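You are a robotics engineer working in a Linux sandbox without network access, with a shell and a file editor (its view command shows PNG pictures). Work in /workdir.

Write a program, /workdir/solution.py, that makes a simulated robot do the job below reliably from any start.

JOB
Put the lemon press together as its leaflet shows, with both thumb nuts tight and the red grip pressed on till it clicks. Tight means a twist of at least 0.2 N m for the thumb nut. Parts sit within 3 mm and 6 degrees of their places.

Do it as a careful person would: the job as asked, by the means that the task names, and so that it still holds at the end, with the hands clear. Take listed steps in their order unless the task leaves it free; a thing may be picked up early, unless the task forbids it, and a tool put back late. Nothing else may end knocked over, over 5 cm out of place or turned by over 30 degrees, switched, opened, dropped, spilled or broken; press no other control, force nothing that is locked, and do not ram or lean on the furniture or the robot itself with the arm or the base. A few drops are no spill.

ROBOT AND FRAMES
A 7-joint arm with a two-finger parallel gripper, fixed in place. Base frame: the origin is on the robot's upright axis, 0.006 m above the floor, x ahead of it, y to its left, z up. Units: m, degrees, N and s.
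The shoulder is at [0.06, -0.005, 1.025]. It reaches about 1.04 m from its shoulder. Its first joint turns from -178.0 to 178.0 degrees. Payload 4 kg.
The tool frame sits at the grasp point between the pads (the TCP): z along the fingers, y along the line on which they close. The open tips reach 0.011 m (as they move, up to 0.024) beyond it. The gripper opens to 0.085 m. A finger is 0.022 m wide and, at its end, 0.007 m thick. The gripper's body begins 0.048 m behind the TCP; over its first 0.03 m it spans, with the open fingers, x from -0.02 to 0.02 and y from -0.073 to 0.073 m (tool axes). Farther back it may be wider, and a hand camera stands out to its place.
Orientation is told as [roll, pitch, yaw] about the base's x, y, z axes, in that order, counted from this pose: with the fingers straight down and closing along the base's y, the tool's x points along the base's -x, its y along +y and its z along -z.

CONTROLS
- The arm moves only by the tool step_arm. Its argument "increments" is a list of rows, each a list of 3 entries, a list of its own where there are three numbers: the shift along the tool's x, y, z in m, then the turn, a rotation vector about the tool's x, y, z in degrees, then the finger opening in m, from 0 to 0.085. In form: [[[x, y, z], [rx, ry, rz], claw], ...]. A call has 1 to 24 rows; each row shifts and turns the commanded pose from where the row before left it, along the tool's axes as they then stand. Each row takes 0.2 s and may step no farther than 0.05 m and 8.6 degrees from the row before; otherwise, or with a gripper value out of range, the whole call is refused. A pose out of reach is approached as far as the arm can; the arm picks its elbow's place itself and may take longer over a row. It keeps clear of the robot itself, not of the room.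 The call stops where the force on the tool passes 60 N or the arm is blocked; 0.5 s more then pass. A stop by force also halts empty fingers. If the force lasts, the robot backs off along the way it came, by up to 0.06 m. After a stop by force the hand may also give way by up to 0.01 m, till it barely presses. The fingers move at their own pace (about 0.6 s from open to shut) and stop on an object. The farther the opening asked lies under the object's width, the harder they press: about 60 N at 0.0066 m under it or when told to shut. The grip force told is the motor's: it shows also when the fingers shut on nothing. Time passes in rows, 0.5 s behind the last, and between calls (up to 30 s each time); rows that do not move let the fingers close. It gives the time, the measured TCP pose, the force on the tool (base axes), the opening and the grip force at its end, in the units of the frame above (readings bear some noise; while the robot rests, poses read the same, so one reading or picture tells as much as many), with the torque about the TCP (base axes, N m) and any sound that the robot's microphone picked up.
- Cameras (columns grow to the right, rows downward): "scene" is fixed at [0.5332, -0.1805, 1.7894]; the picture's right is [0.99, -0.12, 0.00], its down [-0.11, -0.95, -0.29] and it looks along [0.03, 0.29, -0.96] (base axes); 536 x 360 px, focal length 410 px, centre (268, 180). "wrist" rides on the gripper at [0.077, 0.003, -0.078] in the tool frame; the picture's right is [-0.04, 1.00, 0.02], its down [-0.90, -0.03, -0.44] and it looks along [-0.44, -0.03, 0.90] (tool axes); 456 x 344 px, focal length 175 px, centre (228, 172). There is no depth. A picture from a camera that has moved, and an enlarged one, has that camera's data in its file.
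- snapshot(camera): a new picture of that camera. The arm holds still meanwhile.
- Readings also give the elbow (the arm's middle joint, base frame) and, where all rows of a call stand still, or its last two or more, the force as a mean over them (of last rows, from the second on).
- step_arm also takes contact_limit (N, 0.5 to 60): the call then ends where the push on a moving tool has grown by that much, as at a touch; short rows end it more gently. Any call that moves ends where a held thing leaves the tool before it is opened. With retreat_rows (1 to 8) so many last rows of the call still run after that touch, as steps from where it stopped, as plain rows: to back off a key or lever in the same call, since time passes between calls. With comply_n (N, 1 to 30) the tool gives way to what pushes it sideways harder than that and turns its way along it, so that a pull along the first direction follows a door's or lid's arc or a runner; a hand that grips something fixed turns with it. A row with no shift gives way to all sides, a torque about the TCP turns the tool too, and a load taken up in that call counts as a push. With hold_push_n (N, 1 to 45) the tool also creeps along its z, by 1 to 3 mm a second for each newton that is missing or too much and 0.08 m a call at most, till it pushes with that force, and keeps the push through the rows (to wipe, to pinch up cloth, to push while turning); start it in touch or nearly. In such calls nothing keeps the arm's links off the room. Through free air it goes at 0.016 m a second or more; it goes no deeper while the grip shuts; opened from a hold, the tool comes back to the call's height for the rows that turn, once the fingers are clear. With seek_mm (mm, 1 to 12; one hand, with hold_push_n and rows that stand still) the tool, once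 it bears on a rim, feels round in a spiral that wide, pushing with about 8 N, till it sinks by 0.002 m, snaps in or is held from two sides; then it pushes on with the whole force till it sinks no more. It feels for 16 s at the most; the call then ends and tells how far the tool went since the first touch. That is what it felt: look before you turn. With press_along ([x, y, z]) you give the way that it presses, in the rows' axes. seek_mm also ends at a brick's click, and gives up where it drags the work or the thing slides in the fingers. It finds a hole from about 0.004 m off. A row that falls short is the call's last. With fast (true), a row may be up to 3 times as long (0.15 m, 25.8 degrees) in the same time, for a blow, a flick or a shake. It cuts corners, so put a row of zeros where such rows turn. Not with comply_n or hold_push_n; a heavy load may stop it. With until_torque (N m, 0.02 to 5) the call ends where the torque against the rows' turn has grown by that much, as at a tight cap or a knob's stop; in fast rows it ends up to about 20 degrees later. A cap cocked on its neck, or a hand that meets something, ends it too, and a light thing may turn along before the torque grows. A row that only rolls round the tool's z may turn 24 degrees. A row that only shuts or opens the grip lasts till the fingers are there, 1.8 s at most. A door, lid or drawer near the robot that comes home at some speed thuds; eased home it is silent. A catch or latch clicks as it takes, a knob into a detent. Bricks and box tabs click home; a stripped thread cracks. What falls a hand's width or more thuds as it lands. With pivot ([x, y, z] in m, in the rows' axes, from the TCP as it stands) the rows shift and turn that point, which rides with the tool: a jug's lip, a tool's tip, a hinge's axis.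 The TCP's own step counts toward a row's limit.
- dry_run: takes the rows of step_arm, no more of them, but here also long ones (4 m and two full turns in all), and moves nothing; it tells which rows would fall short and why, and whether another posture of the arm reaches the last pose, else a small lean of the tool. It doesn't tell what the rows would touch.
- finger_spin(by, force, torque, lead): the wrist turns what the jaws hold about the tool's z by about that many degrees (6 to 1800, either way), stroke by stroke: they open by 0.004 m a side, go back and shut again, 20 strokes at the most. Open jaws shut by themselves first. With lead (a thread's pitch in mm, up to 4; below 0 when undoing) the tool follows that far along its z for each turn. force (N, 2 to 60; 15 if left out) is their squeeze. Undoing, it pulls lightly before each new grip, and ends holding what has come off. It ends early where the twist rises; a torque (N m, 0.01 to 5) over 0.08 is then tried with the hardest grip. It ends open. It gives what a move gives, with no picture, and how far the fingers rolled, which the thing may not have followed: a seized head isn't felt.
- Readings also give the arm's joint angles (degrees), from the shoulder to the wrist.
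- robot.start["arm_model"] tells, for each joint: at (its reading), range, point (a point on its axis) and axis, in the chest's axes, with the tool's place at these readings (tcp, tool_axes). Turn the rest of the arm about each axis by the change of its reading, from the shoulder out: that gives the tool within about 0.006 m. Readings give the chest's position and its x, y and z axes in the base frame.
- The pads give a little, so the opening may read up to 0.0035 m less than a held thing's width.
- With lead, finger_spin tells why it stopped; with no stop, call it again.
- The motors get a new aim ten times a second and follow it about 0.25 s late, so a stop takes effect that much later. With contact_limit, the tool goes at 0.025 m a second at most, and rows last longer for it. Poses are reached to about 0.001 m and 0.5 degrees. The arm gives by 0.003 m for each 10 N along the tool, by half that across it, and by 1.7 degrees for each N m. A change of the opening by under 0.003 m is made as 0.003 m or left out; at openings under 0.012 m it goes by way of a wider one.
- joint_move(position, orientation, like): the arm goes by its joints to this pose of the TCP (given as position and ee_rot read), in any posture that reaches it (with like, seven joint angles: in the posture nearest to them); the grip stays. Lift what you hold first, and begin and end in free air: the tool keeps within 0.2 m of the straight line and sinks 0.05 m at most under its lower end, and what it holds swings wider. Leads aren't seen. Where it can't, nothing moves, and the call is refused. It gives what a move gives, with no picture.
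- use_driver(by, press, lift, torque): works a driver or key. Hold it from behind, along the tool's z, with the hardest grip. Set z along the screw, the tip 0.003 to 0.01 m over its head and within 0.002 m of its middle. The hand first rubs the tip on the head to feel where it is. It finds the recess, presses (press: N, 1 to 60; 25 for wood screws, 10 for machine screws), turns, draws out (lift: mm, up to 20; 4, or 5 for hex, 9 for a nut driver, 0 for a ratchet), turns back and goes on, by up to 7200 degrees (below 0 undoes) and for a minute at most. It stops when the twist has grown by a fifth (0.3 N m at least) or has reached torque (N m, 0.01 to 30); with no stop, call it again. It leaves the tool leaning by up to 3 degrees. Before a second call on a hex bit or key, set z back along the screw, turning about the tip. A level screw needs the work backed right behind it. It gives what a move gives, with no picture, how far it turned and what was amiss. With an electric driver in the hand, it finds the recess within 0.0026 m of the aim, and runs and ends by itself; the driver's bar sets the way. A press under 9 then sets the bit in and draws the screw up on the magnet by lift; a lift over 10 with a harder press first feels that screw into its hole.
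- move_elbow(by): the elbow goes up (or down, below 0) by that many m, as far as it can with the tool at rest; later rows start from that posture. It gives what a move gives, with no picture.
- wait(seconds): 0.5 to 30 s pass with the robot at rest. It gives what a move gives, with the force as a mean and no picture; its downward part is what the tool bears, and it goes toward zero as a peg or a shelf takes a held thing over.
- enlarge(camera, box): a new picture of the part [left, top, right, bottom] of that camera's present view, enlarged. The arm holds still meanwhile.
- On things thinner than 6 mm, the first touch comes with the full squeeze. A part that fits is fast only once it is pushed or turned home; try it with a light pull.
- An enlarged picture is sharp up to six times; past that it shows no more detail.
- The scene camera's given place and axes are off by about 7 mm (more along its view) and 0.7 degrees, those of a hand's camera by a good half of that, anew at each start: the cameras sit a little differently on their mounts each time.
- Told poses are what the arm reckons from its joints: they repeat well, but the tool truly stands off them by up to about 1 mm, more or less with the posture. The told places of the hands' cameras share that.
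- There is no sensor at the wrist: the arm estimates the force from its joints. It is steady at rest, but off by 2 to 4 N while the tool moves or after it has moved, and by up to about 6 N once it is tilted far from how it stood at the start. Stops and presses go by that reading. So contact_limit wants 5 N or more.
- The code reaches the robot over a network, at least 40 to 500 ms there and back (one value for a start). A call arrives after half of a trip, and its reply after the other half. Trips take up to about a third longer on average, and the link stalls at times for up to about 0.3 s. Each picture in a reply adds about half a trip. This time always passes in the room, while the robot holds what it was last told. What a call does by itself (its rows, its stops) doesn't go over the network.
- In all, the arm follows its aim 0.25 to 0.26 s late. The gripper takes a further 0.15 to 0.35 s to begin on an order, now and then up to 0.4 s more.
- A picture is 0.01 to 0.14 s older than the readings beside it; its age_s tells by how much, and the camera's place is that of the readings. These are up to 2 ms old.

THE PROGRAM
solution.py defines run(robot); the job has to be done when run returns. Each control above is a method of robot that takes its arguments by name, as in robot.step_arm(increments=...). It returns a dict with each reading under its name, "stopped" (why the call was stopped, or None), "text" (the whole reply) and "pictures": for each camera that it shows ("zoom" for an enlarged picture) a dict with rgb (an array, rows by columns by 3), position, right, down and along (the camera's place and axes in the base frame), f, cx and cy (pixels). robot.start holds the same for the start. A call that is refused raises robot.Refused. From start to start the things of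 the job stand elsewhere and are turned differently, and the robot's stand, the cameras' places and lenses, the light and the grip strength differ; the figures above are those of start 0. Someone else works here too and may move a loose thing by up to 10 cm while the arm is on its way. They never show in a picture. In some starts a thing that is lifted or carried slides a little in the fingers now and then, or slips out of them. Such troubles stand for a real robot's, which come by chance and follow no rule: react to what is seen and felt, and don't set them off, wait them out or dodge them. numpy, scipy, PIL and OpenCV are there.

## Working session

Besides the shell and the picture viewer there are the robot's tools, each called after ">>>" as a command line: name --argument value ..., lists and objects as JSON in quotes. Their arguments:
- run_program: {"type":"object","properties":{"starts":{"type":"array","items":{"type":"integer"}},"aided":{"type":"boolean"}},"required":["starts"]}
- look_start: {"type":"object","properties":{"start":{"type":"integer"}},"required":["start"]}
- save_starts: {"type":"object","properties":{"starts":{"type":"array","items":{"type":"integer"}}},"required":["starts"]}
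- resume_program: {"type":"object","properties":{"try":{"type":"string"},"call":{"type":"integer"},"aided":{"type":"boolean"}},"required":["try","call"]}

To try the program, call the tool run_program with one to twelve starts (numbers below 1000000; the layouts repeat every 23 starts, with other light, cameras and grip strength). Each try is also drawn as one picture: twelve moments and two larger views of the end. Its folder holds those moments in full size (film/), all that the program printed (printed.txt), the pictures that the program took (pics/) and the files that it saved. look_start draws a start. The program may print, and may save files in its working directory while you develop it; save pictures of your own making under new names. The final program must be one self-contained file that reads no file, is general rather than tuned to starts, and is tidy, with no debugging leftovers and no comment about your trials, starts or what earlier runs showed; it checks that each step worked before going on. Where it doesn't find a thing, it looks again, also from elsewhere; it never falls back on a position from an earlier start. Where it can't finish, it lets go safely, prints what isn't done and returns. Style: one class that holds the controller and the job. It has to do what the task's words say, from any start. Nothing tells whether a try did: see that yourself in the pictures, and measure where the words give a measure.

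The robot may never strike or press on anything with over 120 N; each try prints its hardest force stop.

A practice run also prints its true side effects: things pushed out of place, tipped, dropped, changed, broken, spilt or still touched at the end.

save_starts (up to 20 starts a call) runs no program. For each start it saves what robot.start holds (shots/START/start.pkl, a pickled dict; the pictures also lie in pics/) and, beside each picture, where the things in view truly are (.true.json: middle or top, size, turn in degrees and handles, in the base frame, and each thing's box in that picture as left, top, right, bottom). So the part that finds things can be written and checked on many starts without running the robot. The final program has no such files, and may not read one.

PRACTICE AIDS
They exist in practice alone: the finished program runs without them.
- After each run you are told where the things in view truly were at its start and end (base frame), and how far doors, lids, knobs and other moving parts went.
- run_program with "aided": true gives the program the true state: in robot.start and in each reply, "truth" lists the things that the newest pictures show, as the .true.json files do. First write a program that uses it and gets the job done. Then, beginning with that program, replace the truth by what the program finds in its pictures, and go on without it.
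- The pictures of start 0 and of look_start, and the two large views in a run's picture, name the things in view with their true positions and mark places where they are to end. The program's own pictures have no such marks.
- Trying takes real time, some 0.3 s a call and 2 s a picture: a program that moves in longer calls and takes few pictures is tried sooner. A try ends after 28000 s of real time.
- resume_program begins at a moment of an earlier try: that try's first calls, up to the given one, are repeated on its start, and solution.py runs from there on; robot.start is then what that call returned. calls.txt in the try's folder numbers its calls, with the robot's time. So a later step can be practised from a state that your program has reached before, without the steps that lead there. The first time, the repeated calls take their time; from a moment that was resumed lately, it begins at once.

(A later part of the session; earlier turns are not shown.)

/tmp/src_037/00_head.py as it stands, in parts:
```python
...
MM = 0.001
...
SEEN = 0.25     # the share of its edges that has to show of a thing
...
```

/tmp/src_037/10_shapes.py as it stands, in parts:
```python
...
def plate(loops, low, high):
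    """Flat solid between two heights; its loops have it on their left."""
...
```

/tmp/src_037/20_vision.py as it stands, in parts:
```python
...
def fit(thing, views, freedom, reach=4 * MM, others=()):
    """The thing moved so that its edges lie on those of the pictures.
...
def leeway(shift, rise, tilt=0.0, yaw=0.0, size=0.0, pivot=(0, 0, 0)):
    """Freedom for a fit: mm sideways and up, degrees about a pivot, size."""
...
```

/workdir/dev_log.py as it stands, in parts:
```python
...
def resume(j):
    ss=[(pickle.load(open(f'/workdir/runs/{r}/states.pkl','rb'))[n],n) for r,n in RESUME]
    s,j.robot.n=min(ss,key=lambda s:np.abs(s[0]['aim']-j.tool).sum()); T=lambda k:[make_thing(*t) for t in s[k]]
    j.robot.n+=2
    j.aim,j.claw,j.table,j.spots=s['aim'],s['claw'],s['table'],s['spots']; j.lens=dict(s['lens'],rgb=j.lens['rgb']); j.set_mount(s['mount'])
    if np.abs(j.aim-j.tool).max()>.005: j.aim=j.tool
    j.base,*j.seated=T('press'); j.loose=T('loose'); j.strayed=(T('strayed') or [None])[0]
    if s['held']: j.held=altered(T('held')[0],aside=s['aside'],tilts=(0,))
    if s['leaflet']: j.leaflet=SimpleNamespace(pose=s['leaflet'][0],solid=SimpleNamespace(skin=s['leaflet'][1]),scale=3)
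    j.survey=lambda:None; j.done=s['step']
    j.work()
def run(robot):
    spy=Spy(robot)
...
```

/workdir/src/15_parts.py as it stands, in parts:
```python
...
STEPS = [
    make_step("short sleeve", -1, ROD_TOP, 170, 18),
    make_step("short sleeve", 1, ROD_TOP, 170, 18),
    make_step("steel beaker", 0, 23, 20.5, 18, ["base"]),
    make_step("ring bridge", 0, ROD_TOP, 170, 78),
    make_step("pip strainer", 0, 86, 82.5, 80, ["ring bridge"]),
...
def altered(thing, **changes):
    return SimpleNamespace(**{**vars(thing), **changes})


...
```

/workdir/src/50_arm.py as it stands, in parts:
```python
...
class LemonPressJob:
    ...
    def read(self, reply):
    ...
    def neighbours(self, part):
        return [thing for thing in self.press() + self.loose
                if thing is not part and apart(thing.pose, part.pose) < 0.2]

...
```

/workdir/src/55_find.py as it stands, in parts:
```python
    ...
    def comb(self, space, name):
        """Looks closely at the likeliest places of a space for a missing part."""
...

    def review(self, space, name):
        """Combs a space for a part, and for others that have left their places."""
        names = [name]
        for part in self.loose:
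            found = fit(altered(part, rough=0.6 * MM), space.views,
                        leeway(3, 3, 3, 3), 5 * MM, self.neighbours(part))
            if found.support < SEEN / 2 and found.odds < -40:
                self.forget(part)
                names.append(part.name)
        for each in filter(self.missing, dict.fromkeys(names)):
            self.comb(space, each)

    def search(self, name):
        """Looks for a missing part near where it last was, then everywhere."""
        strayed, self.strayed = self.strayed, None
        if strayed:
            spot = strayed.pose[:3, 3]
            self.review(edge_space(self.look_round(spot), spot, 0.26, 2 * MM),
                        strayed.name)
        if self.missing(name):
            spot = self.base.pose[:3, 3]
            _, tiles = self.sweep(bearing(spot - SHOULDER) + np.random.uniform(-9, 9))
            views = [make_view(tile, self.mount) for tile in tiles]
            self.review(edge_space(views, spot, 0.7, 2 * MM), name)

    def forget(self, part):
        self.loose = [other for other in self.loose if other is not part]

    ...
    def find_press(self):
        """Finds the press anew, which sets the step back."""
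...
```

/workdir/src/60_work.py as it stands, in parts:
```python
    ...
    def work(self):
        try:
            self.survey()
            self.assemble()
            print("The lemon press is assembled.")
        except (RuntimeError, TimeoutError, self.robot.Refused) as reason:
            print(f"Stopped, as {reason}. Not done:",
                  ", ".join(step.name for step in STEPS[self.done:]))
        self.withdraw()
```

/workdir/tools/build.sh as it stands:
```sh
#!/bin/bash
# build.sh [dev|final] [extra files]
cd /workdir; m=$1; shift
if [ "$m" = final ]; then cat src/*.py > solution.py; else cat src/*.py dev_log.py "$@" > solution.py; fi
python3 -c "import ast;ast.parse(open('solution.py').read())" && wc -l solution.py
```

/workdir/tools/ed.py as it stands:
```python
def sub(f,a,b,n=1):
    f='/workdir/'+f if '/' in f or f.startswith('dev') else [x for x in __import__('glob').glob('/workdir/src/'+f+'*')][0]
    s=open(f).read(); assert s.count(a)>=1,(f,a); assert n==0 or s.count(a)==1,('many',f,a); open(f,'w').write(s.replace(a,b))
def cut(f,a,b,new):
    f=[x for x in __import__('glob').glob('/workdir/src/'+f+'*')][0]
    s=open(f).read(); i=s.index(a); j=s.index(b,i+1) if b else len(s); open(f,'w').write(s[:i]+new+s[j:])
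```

View /workdir/pics/m.png

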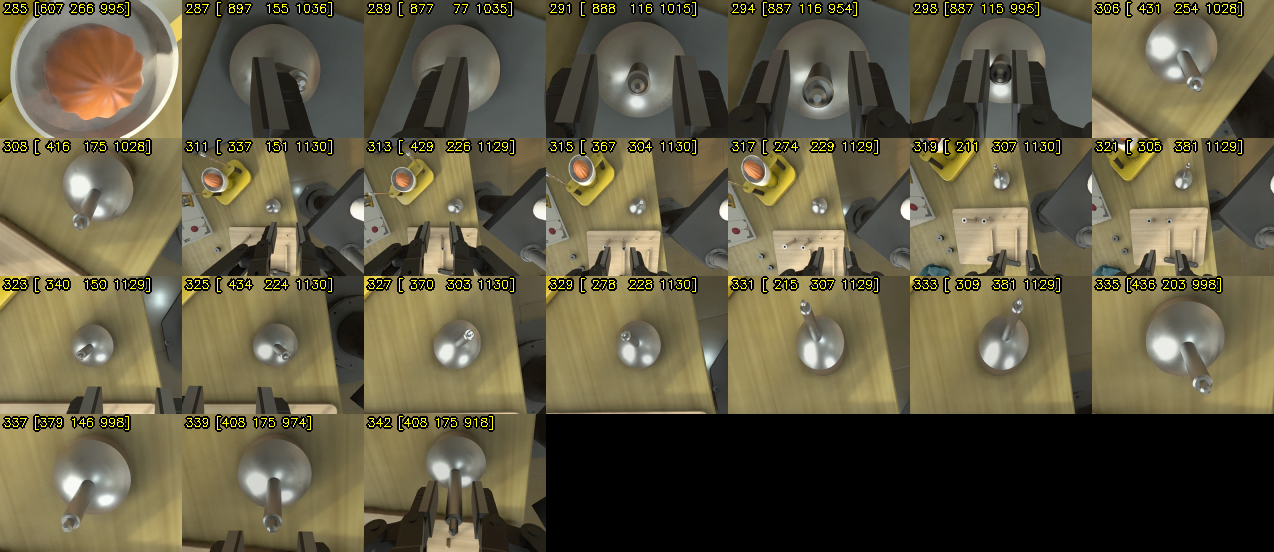

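```bash
cd /workdir && for s in 22 16; do python3 - $s <<'E'
import sys,glob,json,numpy as np
run='/workdir/runs/037_start'+sys.argv[1]
calls=[int(l.split()[0]) for l in open(run+'/calls.txt') if l.split()[3] in('enlarge','snapshot')]
fs=sorted([f for f in glob.glob(run+'/pics/*.json') if '/000_' not in f],key=lambda f:int(f.split('/')[-1].split('_')[0]))
N={'22':[(.422,.499),(.758,.096)],'16':[(.332,.565),(.469,.545)]}[sys.argv[1]]
for c,f in zip(calls,fs):
    p=np.array(json.load(open(f))['position'])
    if c>400 and p[2]<.9 and min(np.hypot(*(p[:2]-n)) for n in N)<.09: print(c,p,end='; ')
print()
E
done; grep -h -B8 "did not get round" runs/036_*/log.txt | cut -c1-200
```

```text
543 [0.4351 0.4972 0.8774]; 546 [0.435  0.4972 0.8602]; 584 [0.3575 0.5495 0.862 ]; 597 [0.7536 0.177  0.8771]; 600 [0.7539 0.1781 0.8552]; 604 [0.7534 0.1785 0.8951]; 901 [0.3578 0.549  0.8624]; 907 [0.3581 0.5489 0.847 ]; 911 [0.3582 0.5493 0.8876]; 1258 [0.7963 0.0273 0.8861]; 1261 [0.797  0.0274 0.8557]; 1265 [0.7969 0.0272 0.8961]; 
494 [0.3145 0.6404 0.8805]; 497 [0.3151 0.6412 0.8598]; 724 [0.5227 0.4901 0.8689]; 737 [0.5365 0.5835 0.8692]; 740 [0.5366 0.5826 0.848 ]; 744 [0.5367 0.5826 0.8886]; 
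  plan palm grip cost 3.92 pitch 30 open 0.056 aside False  lean 0.0 r 0.864
#1153 t1622 travel<take n5 [ 905.9 -136.9  798. ] e[-0.1  0.  -0.9] 0.1 F[0 0 0] o56.8 g0 [-18  76 -32  32  31  48   2] 
  sight_loose.fit palm grip p543 d=[-0.1  0.   0.2] r=[0. 0. 0.] lean 0 sup 0.80 weak 0.73 ev 43 vs truth [-0.7  0.1 -1.1] tilt 0
#1155 t1624 settle<take n1 [ 905.9 -137.2  799.5] e[ 0.  -0.3  0.4] 0.1 F[-1  0 -1] o56.8 g0 
#1156 t1626 descend<take n9 [ 906.7 -137.2  770.7] e[ 0.8 -0.3  7.4] 0.2 F[-1  0  1] o56.8 g0 {'stopped': "stopped in row 9: the force on the tool changed by as much as was asked; the commanded pose n
#1157 t1628 descend<take n2 [ 906.9 -137.2  770.4] e[ 1.  -0.3  6.6] 0.6 F[-2  1  7] o56.8 g2 
#1158 t1629 descend<take n1 [ 906.3 -137.2  770.6] e[ 0.4 -0.3  0.7] 0.4 F[0 0 3] o56.8 g1 
#1159 t1630 set_claw<take n1 [ 906.3 -137.1  770.6] e[ 0.4 -0.2  0.7] 0.3 F[0 0 3] o56.8 g0 
!!!!! palm grip RuntimeError('the fingers did not get round it')
```

```bash
cd /workdir && python3 tools/pp.py 037_22 578 586 4 .6; cp pics/m.png /tmp/a.png; python3 tools/pp.py 037_22 899 911 4 .6; cp pics/m.png /tmp/b.png; python3 tools/pp.py 037_16 720 744 4 .6; python3 -c "
import cv2,numpy as np
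cv2.imwrite('pics/m.png',np.vstack([cv2.imread(f) for f in ('/tmp/a.png','/tmp/b.png','pics/m.png')]))"
```

```text
(no output)
```

View /workdir/pics/m.png

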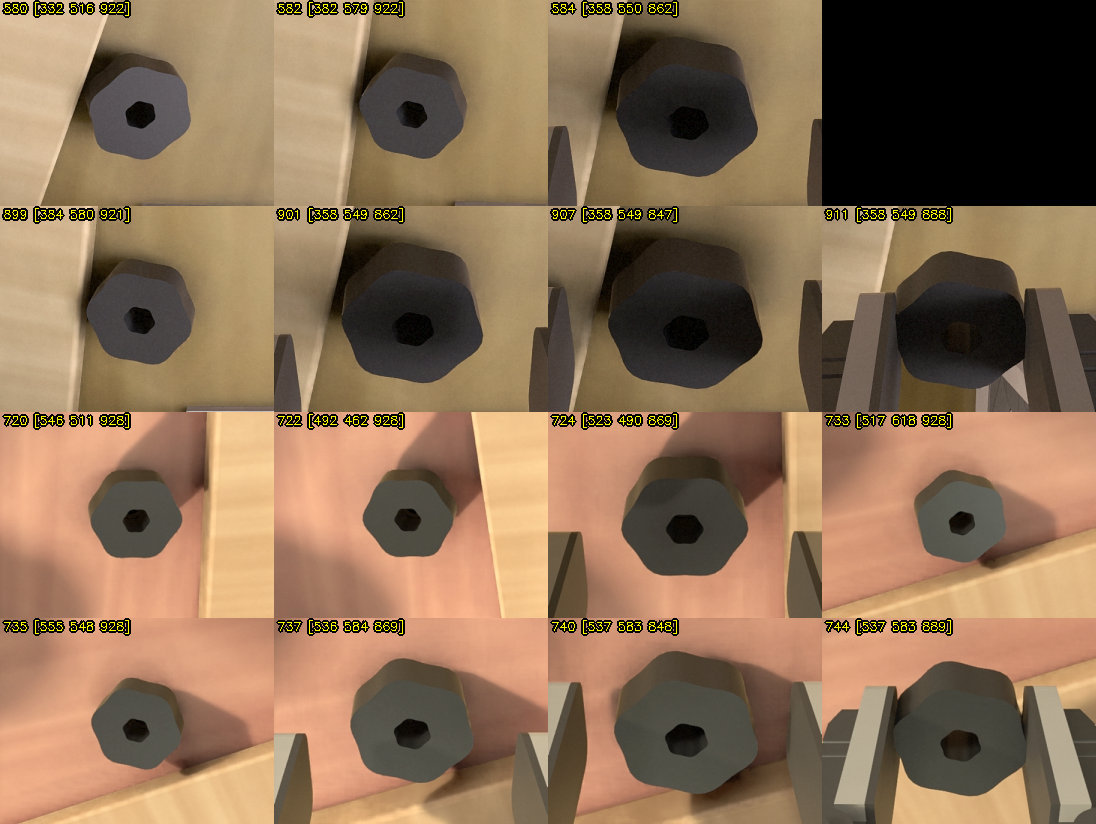

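```bash
cd /workdir; python3 -c "
import pickle;S=pickle.load(open('runs/038_start16/states.pkl','rb'));print([(k,v['step'],bool(v['strayed'])) for k,v in S.items()][-5:])"; N=$(python3 -c "
import pickle;S=pickle.load(open('runs/038_start16/states.pkl','rb'));print([k for k,v in S.items() if v['strayed']][-1])"); cat > /tmp/r.py <<E
RESUME=[('038_start16',$N)]
del STEPS[7:]
E
tools/build.sh dev /tmp/r.py
```

```text
[(249, 4, True), (253, 5, False), (266, 5, False), (283, 5, True), (287, 5, False)]
2382 solution.py
```

>>> resume_program --try "037_start16" --call 288 --aided true

```text
start 16: the program ran to its end; ended at 426 s after 18 calls; force stops 0; side effects: press cone was dropped, not set down; picture: runs/042_start16/film.png
truly, at the start (base frame, m): lemon press base middle [0.542, 0.177, 0.833], turned 27.0 degrees; steel beaker middle [0.582, -0.045, 0.776], turned -50.0 degrees; short sleeve middle [0.338, 0.26, 0.78], turned -82.0 degrees; short sleeve middle [0.446, 0.38, 0.78], turned -123.0 degrees; ring bridge middle [0.276, 0.395, 0.762], turned 38.0 degrees; pip strainer middle [0.664, -0.123, 0.762], turned -107.0 degrees; reamer cone middle [0.832, -0.062, 0.769], turned -100.0 degrees; domed plunger middle [0.706, 0.075, 0.81], turned -113.0 degrees; long sleeve middle [0.406, 0.351, 0.791], turned -4.0 degrees; long sleeve middle [0.407, 0.403, 0.791], turned -44.0 degrees; crossbar middle [0.217, 0.433, 0.763], turned -131.0 degrees; guide bush middle [0.858, 0.093, 0.748], turned -33.0 degrees; thumb nut middle [0.332, 0.565, 0.758], turned 160.0 degrees; thumb nut middle [0.469, 0.545, 0.746], turned 73.0 degrees; palm grip middle [0.75, -0.082, 0.765], turned -143.0 degrees; peg board middle [0.319, 0.424,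 0.752], turned -42.0 degrees
truly, at the end (base frame, m): lemon press base middle [0.505, 0.188, 0.833], turned 49.0 degrees; steel beaker middle [0.504, 0.189, 0.782], turned -150.0 degrees; ring bridge middle [0.505, 0.188, 0.82], turned 49.0 degrees; pip strainer middle [0.613, 0.051, 0.762], turned -156.0 degrees; reamer cone middle [0.454, 0.298, 0.755], turned 102.0 degrees; domed plunger middle [0.706, 0.075, 0.81], turned -113.0 degrees; long sleeve middle [0.406, 0.351, 0.791], turned -4.0 degrees; long sleeve middle [0.407, 0.403, 0.791], turned -44.0 degrees; crossbar middle [0.217, 0.433, 0.763], turned -131.0 degrees; guide bush middle [0.858, 0.093, 0.748], turned -33.0 degrees; thumb nut middle [0.332, 0.565, 0.758], turned 160.0 degrees; thumb nut middle [0.469, 0.545, 0.746], turned 73.0 degrees; palm grip middle [0.75, -0.082, 0.765], turned -143.0 degrees; lemon press leaflet middle [0.797, 0.399, 0.87], turned -47.0 degrees; draining board middle [0.702, -0.026, 0.744], turned -53.0 degrees
          ~~~~~~~~~~^^^^^^^^^^^^^^^^^^^^^^^^^^^^^^^^^^^^^^
  File "solution.py", line 2336, in outer
    try: r=inner(self,*a,**k)
           ~~~~~^^^^^^^^^^^^^
  File "solution.py", line 1622, in finds
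    + 0.25 * printed(self.leaflet, part))
             ~~~~~~~^^^^^^^^^^^^^^^^^^^^
  File "solution.py", line 833, in printed
    return bool(leaflet) and leaflet.solid.hides(
                             ^^^^^^^^^^^^^^^^^^^
AttributeError: 'types.SimpleNamespace' object has no attribute 'hides'
```

```bash
cd /workdir && tools/build.sh final; grep -h "!!!!!\|=====\|plan\|finds\|confirm_last\|check_seat" runs/042*/log.txt | grep -v "^#" | cut -c1-170
```

```text
2281 solution.py
===== reamer cone cpu 0
  check_seat.measure reamer cone p1 d=[-1.5  3.5  1. ] r=[ 0.   0.  -0.4] lean 0 sup 0.18 weak 0.11 ev 23 vs truth [  86.3 -116.8   93.5] tilt 146
  check_seat.measure reamer cone p1 d=[1.  4.7 4.2] r=[ 0.1 -0.1 -1.4] lean 0 sup 0.27 weak 0.17 ev 31 vs truth [  88.4 -115.2  102.5] tilt 146
!!!!! reamer cone AttributeError("'types.SimpleNamespace' object has no attribute 'hides'")
    self.check_seat(step)
  File "solution.py", line 2099, in check_seat
    map(middle_of, self.finds(space, name, KINDS[name].tilts, 0.13)[:2]),
  File "solution.py", line 1622, in finds
```

```bash
cd /workdir && cat > /tmp/e.py <<'E'
exec(open('/workdir/tools/ed.py').read())
sub('dev_log.py','''    if s['leaflet']: j.leaflet=SimpleNamespace(pose=s['leaflet'][0],solid=SimpleNamespace(skin=s['leaflet'][1]),scale=3)
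''','''    if s['leaflet']:
        (a,b),(c,d)=s['leaflet'][1][:,:2].min(0)/MM,s['leaflet'][1][:,:2].max(0)/MM
        j.leaflet=SimpleNamespace(pose=s['leaflet'][0],solid=plate([np.array([[a,b],[c,b],[c,d],[a,d]])],0,1),scale=3)
''')
cut('55','    def review(self','    def search(','''    def has_left(self, thing, views):
        found = fit(altered(thing, rough=0.6 * MM), views, leeway(3, 3, 3, 3),
                    5 * MM, self.neighbours(thing))
        return found.support < SEEN / 2 and found.odds < -40

    def review(self, space, name):
        """Combs a space for a part, and for others that have left their places."""
        if self.has_left(self.base, space.views):
            self.find_press()
        names = [name]
        for part in self.loose:
            if self.has_left(part, space.views):
                self.forget(part)
                names.append(part.name)
        for each in filter(self.missing, dict.fromkeys(names)):
            self.comb(space, each)

''')
sub('60','''        except (RuntimeError, TimeoutError, self.robot.Refused) as reason:
            print(f"Stopped''','''        except Exception as reason:     # whatever it is, the hand has to let go
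            print(f"Stopped''')
E
python3 /tmp/e.py; tools/build.sh dev /tmp/r.py
```

```text
2389 solution.py
```

>>> resume_program --try "037_start16" --call 288 --aided true

```text
start 16: the program ran to its end; ended at 891 s after 345 calls; force stops 0; side effects: none; picture: runs/043_start16/film.png
truly, at the start (base frame, m): lemon press base middle [0.542, 0.177, 0.833], turned 27.0 degrees; steel beaker middle [0.582, -0.045, 0.776], turned -50.0 degrees; short sleeve middle [0.338, 0.26, 0.78], turned -82.0 degrees; short sleeve middle [0.446, 0.38, 0.78], turned -123.0 degrees; ring bridge middle [0.276, 0.395, 0.762], turned 38.0 degrees; pip strainer middle [0.664, -0.123, 0.762], turned -107.0 degrees; reamer cone middle [0.832, -0.062, 0.769], turned -100.0 degrees; domed plunger middle [0.706, 0.075, 0.81], turned -113.0 degrees; long sleeve middle [0.406, 0.351, 0.791], turned -4.0 degrees; long sleeve middle [0.407, 0.403, 0.791], turned -44.0 degrees; crossbar middle [0.217, 0.433, 0.763], turned -131.0 degrees; guide bush middle [0.858, 0.093, 0.748], turned -33.0 degrees; thumb nut middle [0.332, 0.565, 0.758], turned 160.0 degrees; thumb nut middle [0.469, 0.545, 0.746], turned 73.0 degrees; palm grip middle [0.75, -0.082, 0.765], turned -143.0 degrees; peg board middle [0.319, 0.424, 0.752], turned -42.0 degrees
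truly, at the end (base frame, m): lemon press base middle [0.505, 0.188, 0.833], turned 49.0 degrees; short sleeve middle [0.46, 0.137, 0.786], turned 61.0 degrees; ring bridge middle [0.505, 0.188, 0.82], turned 49.0 degrees; pip strainer middle [0.505, 0.189, 0.829], turned 162.0 degrees; domed plunger middle [0.505, 0.19, 0.887], turned -65.0 degrees; long sleeve middle [0.406, 0.352, 0.791], turned -4.0 degrees; long sleeve middle [0.407, 0.403, 0.791], turned -44.0 degrees; crossbar middle [0.217, 0.433, 0.763], turned -131.0 degrees; guide bush middle [0.858, 0.093, 0.748], turned -33.0 degrees; thumb nut middle [0.332, 0.565, 0.758], turned 161.0 degrees; thumb nut middle [0.469, 0.545, 0.746], turned 73.0 degrees; palm grip middle [0.75, -0.082, 0.765], turned -143.0 degrees
reamer cone: the press was not in its place
reamer cone: the pip strainer has left its seat
pip strainer: it does not show in its seat
The lemon press is assembled.
```

```bash
cd /workdir && tools/build.sh final; grep -h "!!!!!\|=====\|plan\|finds\|confirm_last\|check_seat\|has_left.fit base" runs/043*/log.txt | grep -v "^#" | cut -c1-170
```

```text
2286 solution.py
===== reamer cone cpu 0
  check_seat.measure reamer cone p1 d=[-1.1  3.2  1.1] r=[ 0.   0.  -0.5] lean 0 sup 0.19 weak 0.11 ev 25 vs truth [  86.7 -117.1   93.6] tilt 146
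  check_seat.measure reamer cone p1 d=[1.  4.7 4.4] r=[ 0.1 -0.1 -1.5] lean 0 sup 0.27 weak 0.17 ev 31 vs truth [  88.4 -115.1  102.7] tilt 146
  has_left.fit base p7 d=[-2.3 -2.4 -2.8] r=[-0.5  1.  -1.4] lean 1 sup 0.05 weak 0.04 ev 104 vs truth [ 36.2 -11.9  -1.5] tilt 0
!!!!! reamer cone RuntimeError('the press was not in its place')
  has_left.fit base p49 d=[0.3 0.  0.3] r=[ 0.3  0.2 -0.1] lean 0 sup 0.45 weak 0.39 ev 1195 vs truth [-0.5  0.7  2.5] tilt 0
  finds reamer cone p49 least 0.13 cpu 9 lean 11 merit 0.38 vs truth [ 2.1 -0.7 14.6] tilt 146
  finds reamer cone p55 least 0.4 cpu 11
  finds reamer cone p55 least 0.3 cpu 19 lean 145 merit 0.63 vs truth [-1.7  1.4  1.6] tilt 146
  plan reamer cone cost 51.434 pitch 120 open 0.059 aside True  lean 144.677 r 0.498
  plan reamer cone cost 42.504 pitch 110 open 0.059 aside True  lean 132.994 r 0.499
  has_left.fit base p66 d=[ 0.6 -2.7  1.6] r=[-1.4 -2.4 -0.1] lean 3 sup 0.59 weak 0.53 ev 437 vs truth [-4.4  0.7  3.6] tilt 0
  finds reamer cone p66 least 0.13 cpu 24 lean 15 merit 0.31 vs truth [-2.5 -1.2  5.8] tilt 90
  finds reamer cone p72 least 0.4 cpu 27 lean 89 merit 0.55 vs truth [ 0.  -1.8  2. ] tilt 90
  plan reamer cone cost 9.269 pitch 60 open 0.059 aside True  lean 89.02 r 0.392
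  plan reamer cone cost 8.554 pitch 60 open 0.059 aside True  lean 87.457 r 0.393
  has_left.fit base p83 d=[-0.2 -0.4  0.2] r=[ 0.2  0.1 -0.2] lean 0 sup 0.59 weak 0.50 ev 575 vs truth [-1.2  0.4  2.4] tilt 0
  finds reamer cone p83 least 0.13 cpu 32 lean 0 merit 0.58 vs truth [-1.   1.4  3. ] tilt 0
  finds reamer cone p89 least 0.4 cpu 34 lean 0 merit 0.50 vs truth [-0.6  1.1  2.4] tilt 0
  plan reamer cone cost 6.907 pitch 0 open 0.059 aside False  lean 0.0 r 0.593
  plan reamer cone cost 6.794 pitch 0 open 0.059 aside False  lean 0.0 r 0.593
  confirm_last.fit pip strainer p98 d=[0.9 0.4 0.1] r=[0. 0. 0.] lean 0 sup 0.08 weak 0.03 ev 74 vs truth [-106.6  137.3   69.3] tilt 0
!!!!! reamer cone RuntimeError('the pip strainer has left its seat')
===== pip strainer cpu 36
  check_seat.measure pip strainer p100 d=[-1.2  0.2 -1.8] r=[ 0.  -0.  -0.1] lean 0 sup 0.12 weak 0.06 ev 52 vs truth [-109.2  137.4   67.6] tilt 0
  check_seat.measure pip strainer p100 d=[-1.7  0.4 -1.7] r=[ 0.  -0.  -0.3] lean 0 sup 0.12 weak 0.06 ev 52 vs truth [-109.2  137.4   67.6] tilt 0
  has_left.fit base p106 d=[-1.6  1.1  0.2] r=[ 0.4  0.2 -0.1] lean 0 sup 0.53 weak 0.42 ev 1125 vs truth [-1.2  0.6  2. ] tilt 0
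  finds pip strainer p106 least 0.13 cpu 38 lean 0 merit 0.50 vs truth [-1.9  1.   1.9] tilt 0
  finds pip strainer p112 least 0.4 cpu 41 lean 0 merit 0.74 vs truth [-1.4  1.2  1.2] tilt 0
!!!!! pip strainer RuntimeError('it does not show in its seat')
  plan pip strainer cost 1.664 pitch 0 open 0.085 aside False  lean 0.0 r 0.555
  plan pip strainer cost 1.481 pitch 0 open 0.085 aside False  lean 0.0 r 0.555
  confirm_last.fit ring bridge p121 d=[ 0.1 -0.1  0.1] r=[0. 0. 0.] lean 0 sup 0.53 weak 0.52 ev 462 vs truth [-0.2  0.9  0.6] tilt 0
  check_seat.measure pip strainer p126 d=[-0.7  0.5 -0.7] r=[ 0.  0. -0.] lean 0 sup 0.73 weak 0.68 ev 320 vs truth [-0.6 -0.1  0.6] tilt 0
  check_seat.measure pip strainer p126 d=[-0.5 -0.1  0. ] r=[-0.1  0.3  0. ] lean 0 sup 0.73 weak 0.68 ev 320 vs truth [-0.6 -0.1  0.6] tilt 0
===== reamer cone cpu 44
  plan reamer cone cost 6.873 pitch 0 open 0.059 aside False  lean 0.0 r 0.586
  plan reamer cone cost 6.85 pitch 0 open 0.059 aside False  lean 0.0 r 0.586
  confirm_last.fit pip strainer p135 d=[0.4 0.8 0.4] r=[0. 0. 0.] lean 0 sup 0.65 weak 0.61 ev 597 vs truth [-0.3  0.5  0.8] tilt 0
  check_seat.measure reamer cone p140 d=[-0.4  1.3  0.3] r=[0.  0.  0.1] lean 0 sup 0.52 weak 0.43 ev 58 vs truth [-0.4  0.4  2.1] tilt 0
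  check_seat.measure reamer cone p140 d=[-0.3  0.  -5.7] r=[-0.2 -0.1 -0. ] lean 0 sup 0.51 weak 0.43 ev 58 vs truth [-0.4  0.4  2.1] tilt 0
===== domed plunger cpu 47
  plan domed plunger cost 0.289 pitch 0 open 0.028 aside False  lean 0.0 r 0.65
  plan domed plunger cost 0.271 pitch 0 open 0.028 aside False  lean 0.0 r 0.651
  confirm_last.fit reamer cone p149 d=[ 0.1 -0.1  0. ] r=[0. 0. 0.] lean 0 sup 0.52 weak 0.36 ev 116 vs truth [-0.8  1.5  2.6] tilt 0
  check_seat.measure domed plunger p154 d=[-0.7  0.5 -0.8] r=[ 0.  -0.  -0.1] lean 0 sup 0.42 weak 0.34 ev 158 vs truth [-1.1 -0.1  1.4] tilt 0
  check_seat.measure domed plunger p154 d=[-0.4 -0.2 -0.7] r=[ 0.   0.1 -0. ] lean 0 sup 0.42 weak 0.34 ev 159 vs truth [-1.1 -0.1  1.4] tilt 0
```

```bash
cd /workdir && tools/build.sh final && python3 tools/unused.py && awk 'length>88' solution.py; rm -rf /tmp/src_044; cp -r src /tmp/src_044
```

```text
2286 solution.py

unused ['__init__', 'run']
attrs set()
assemble UNDEFINED {'setback'}
work UNDEFINED {'reason'}
self undefined set()
```

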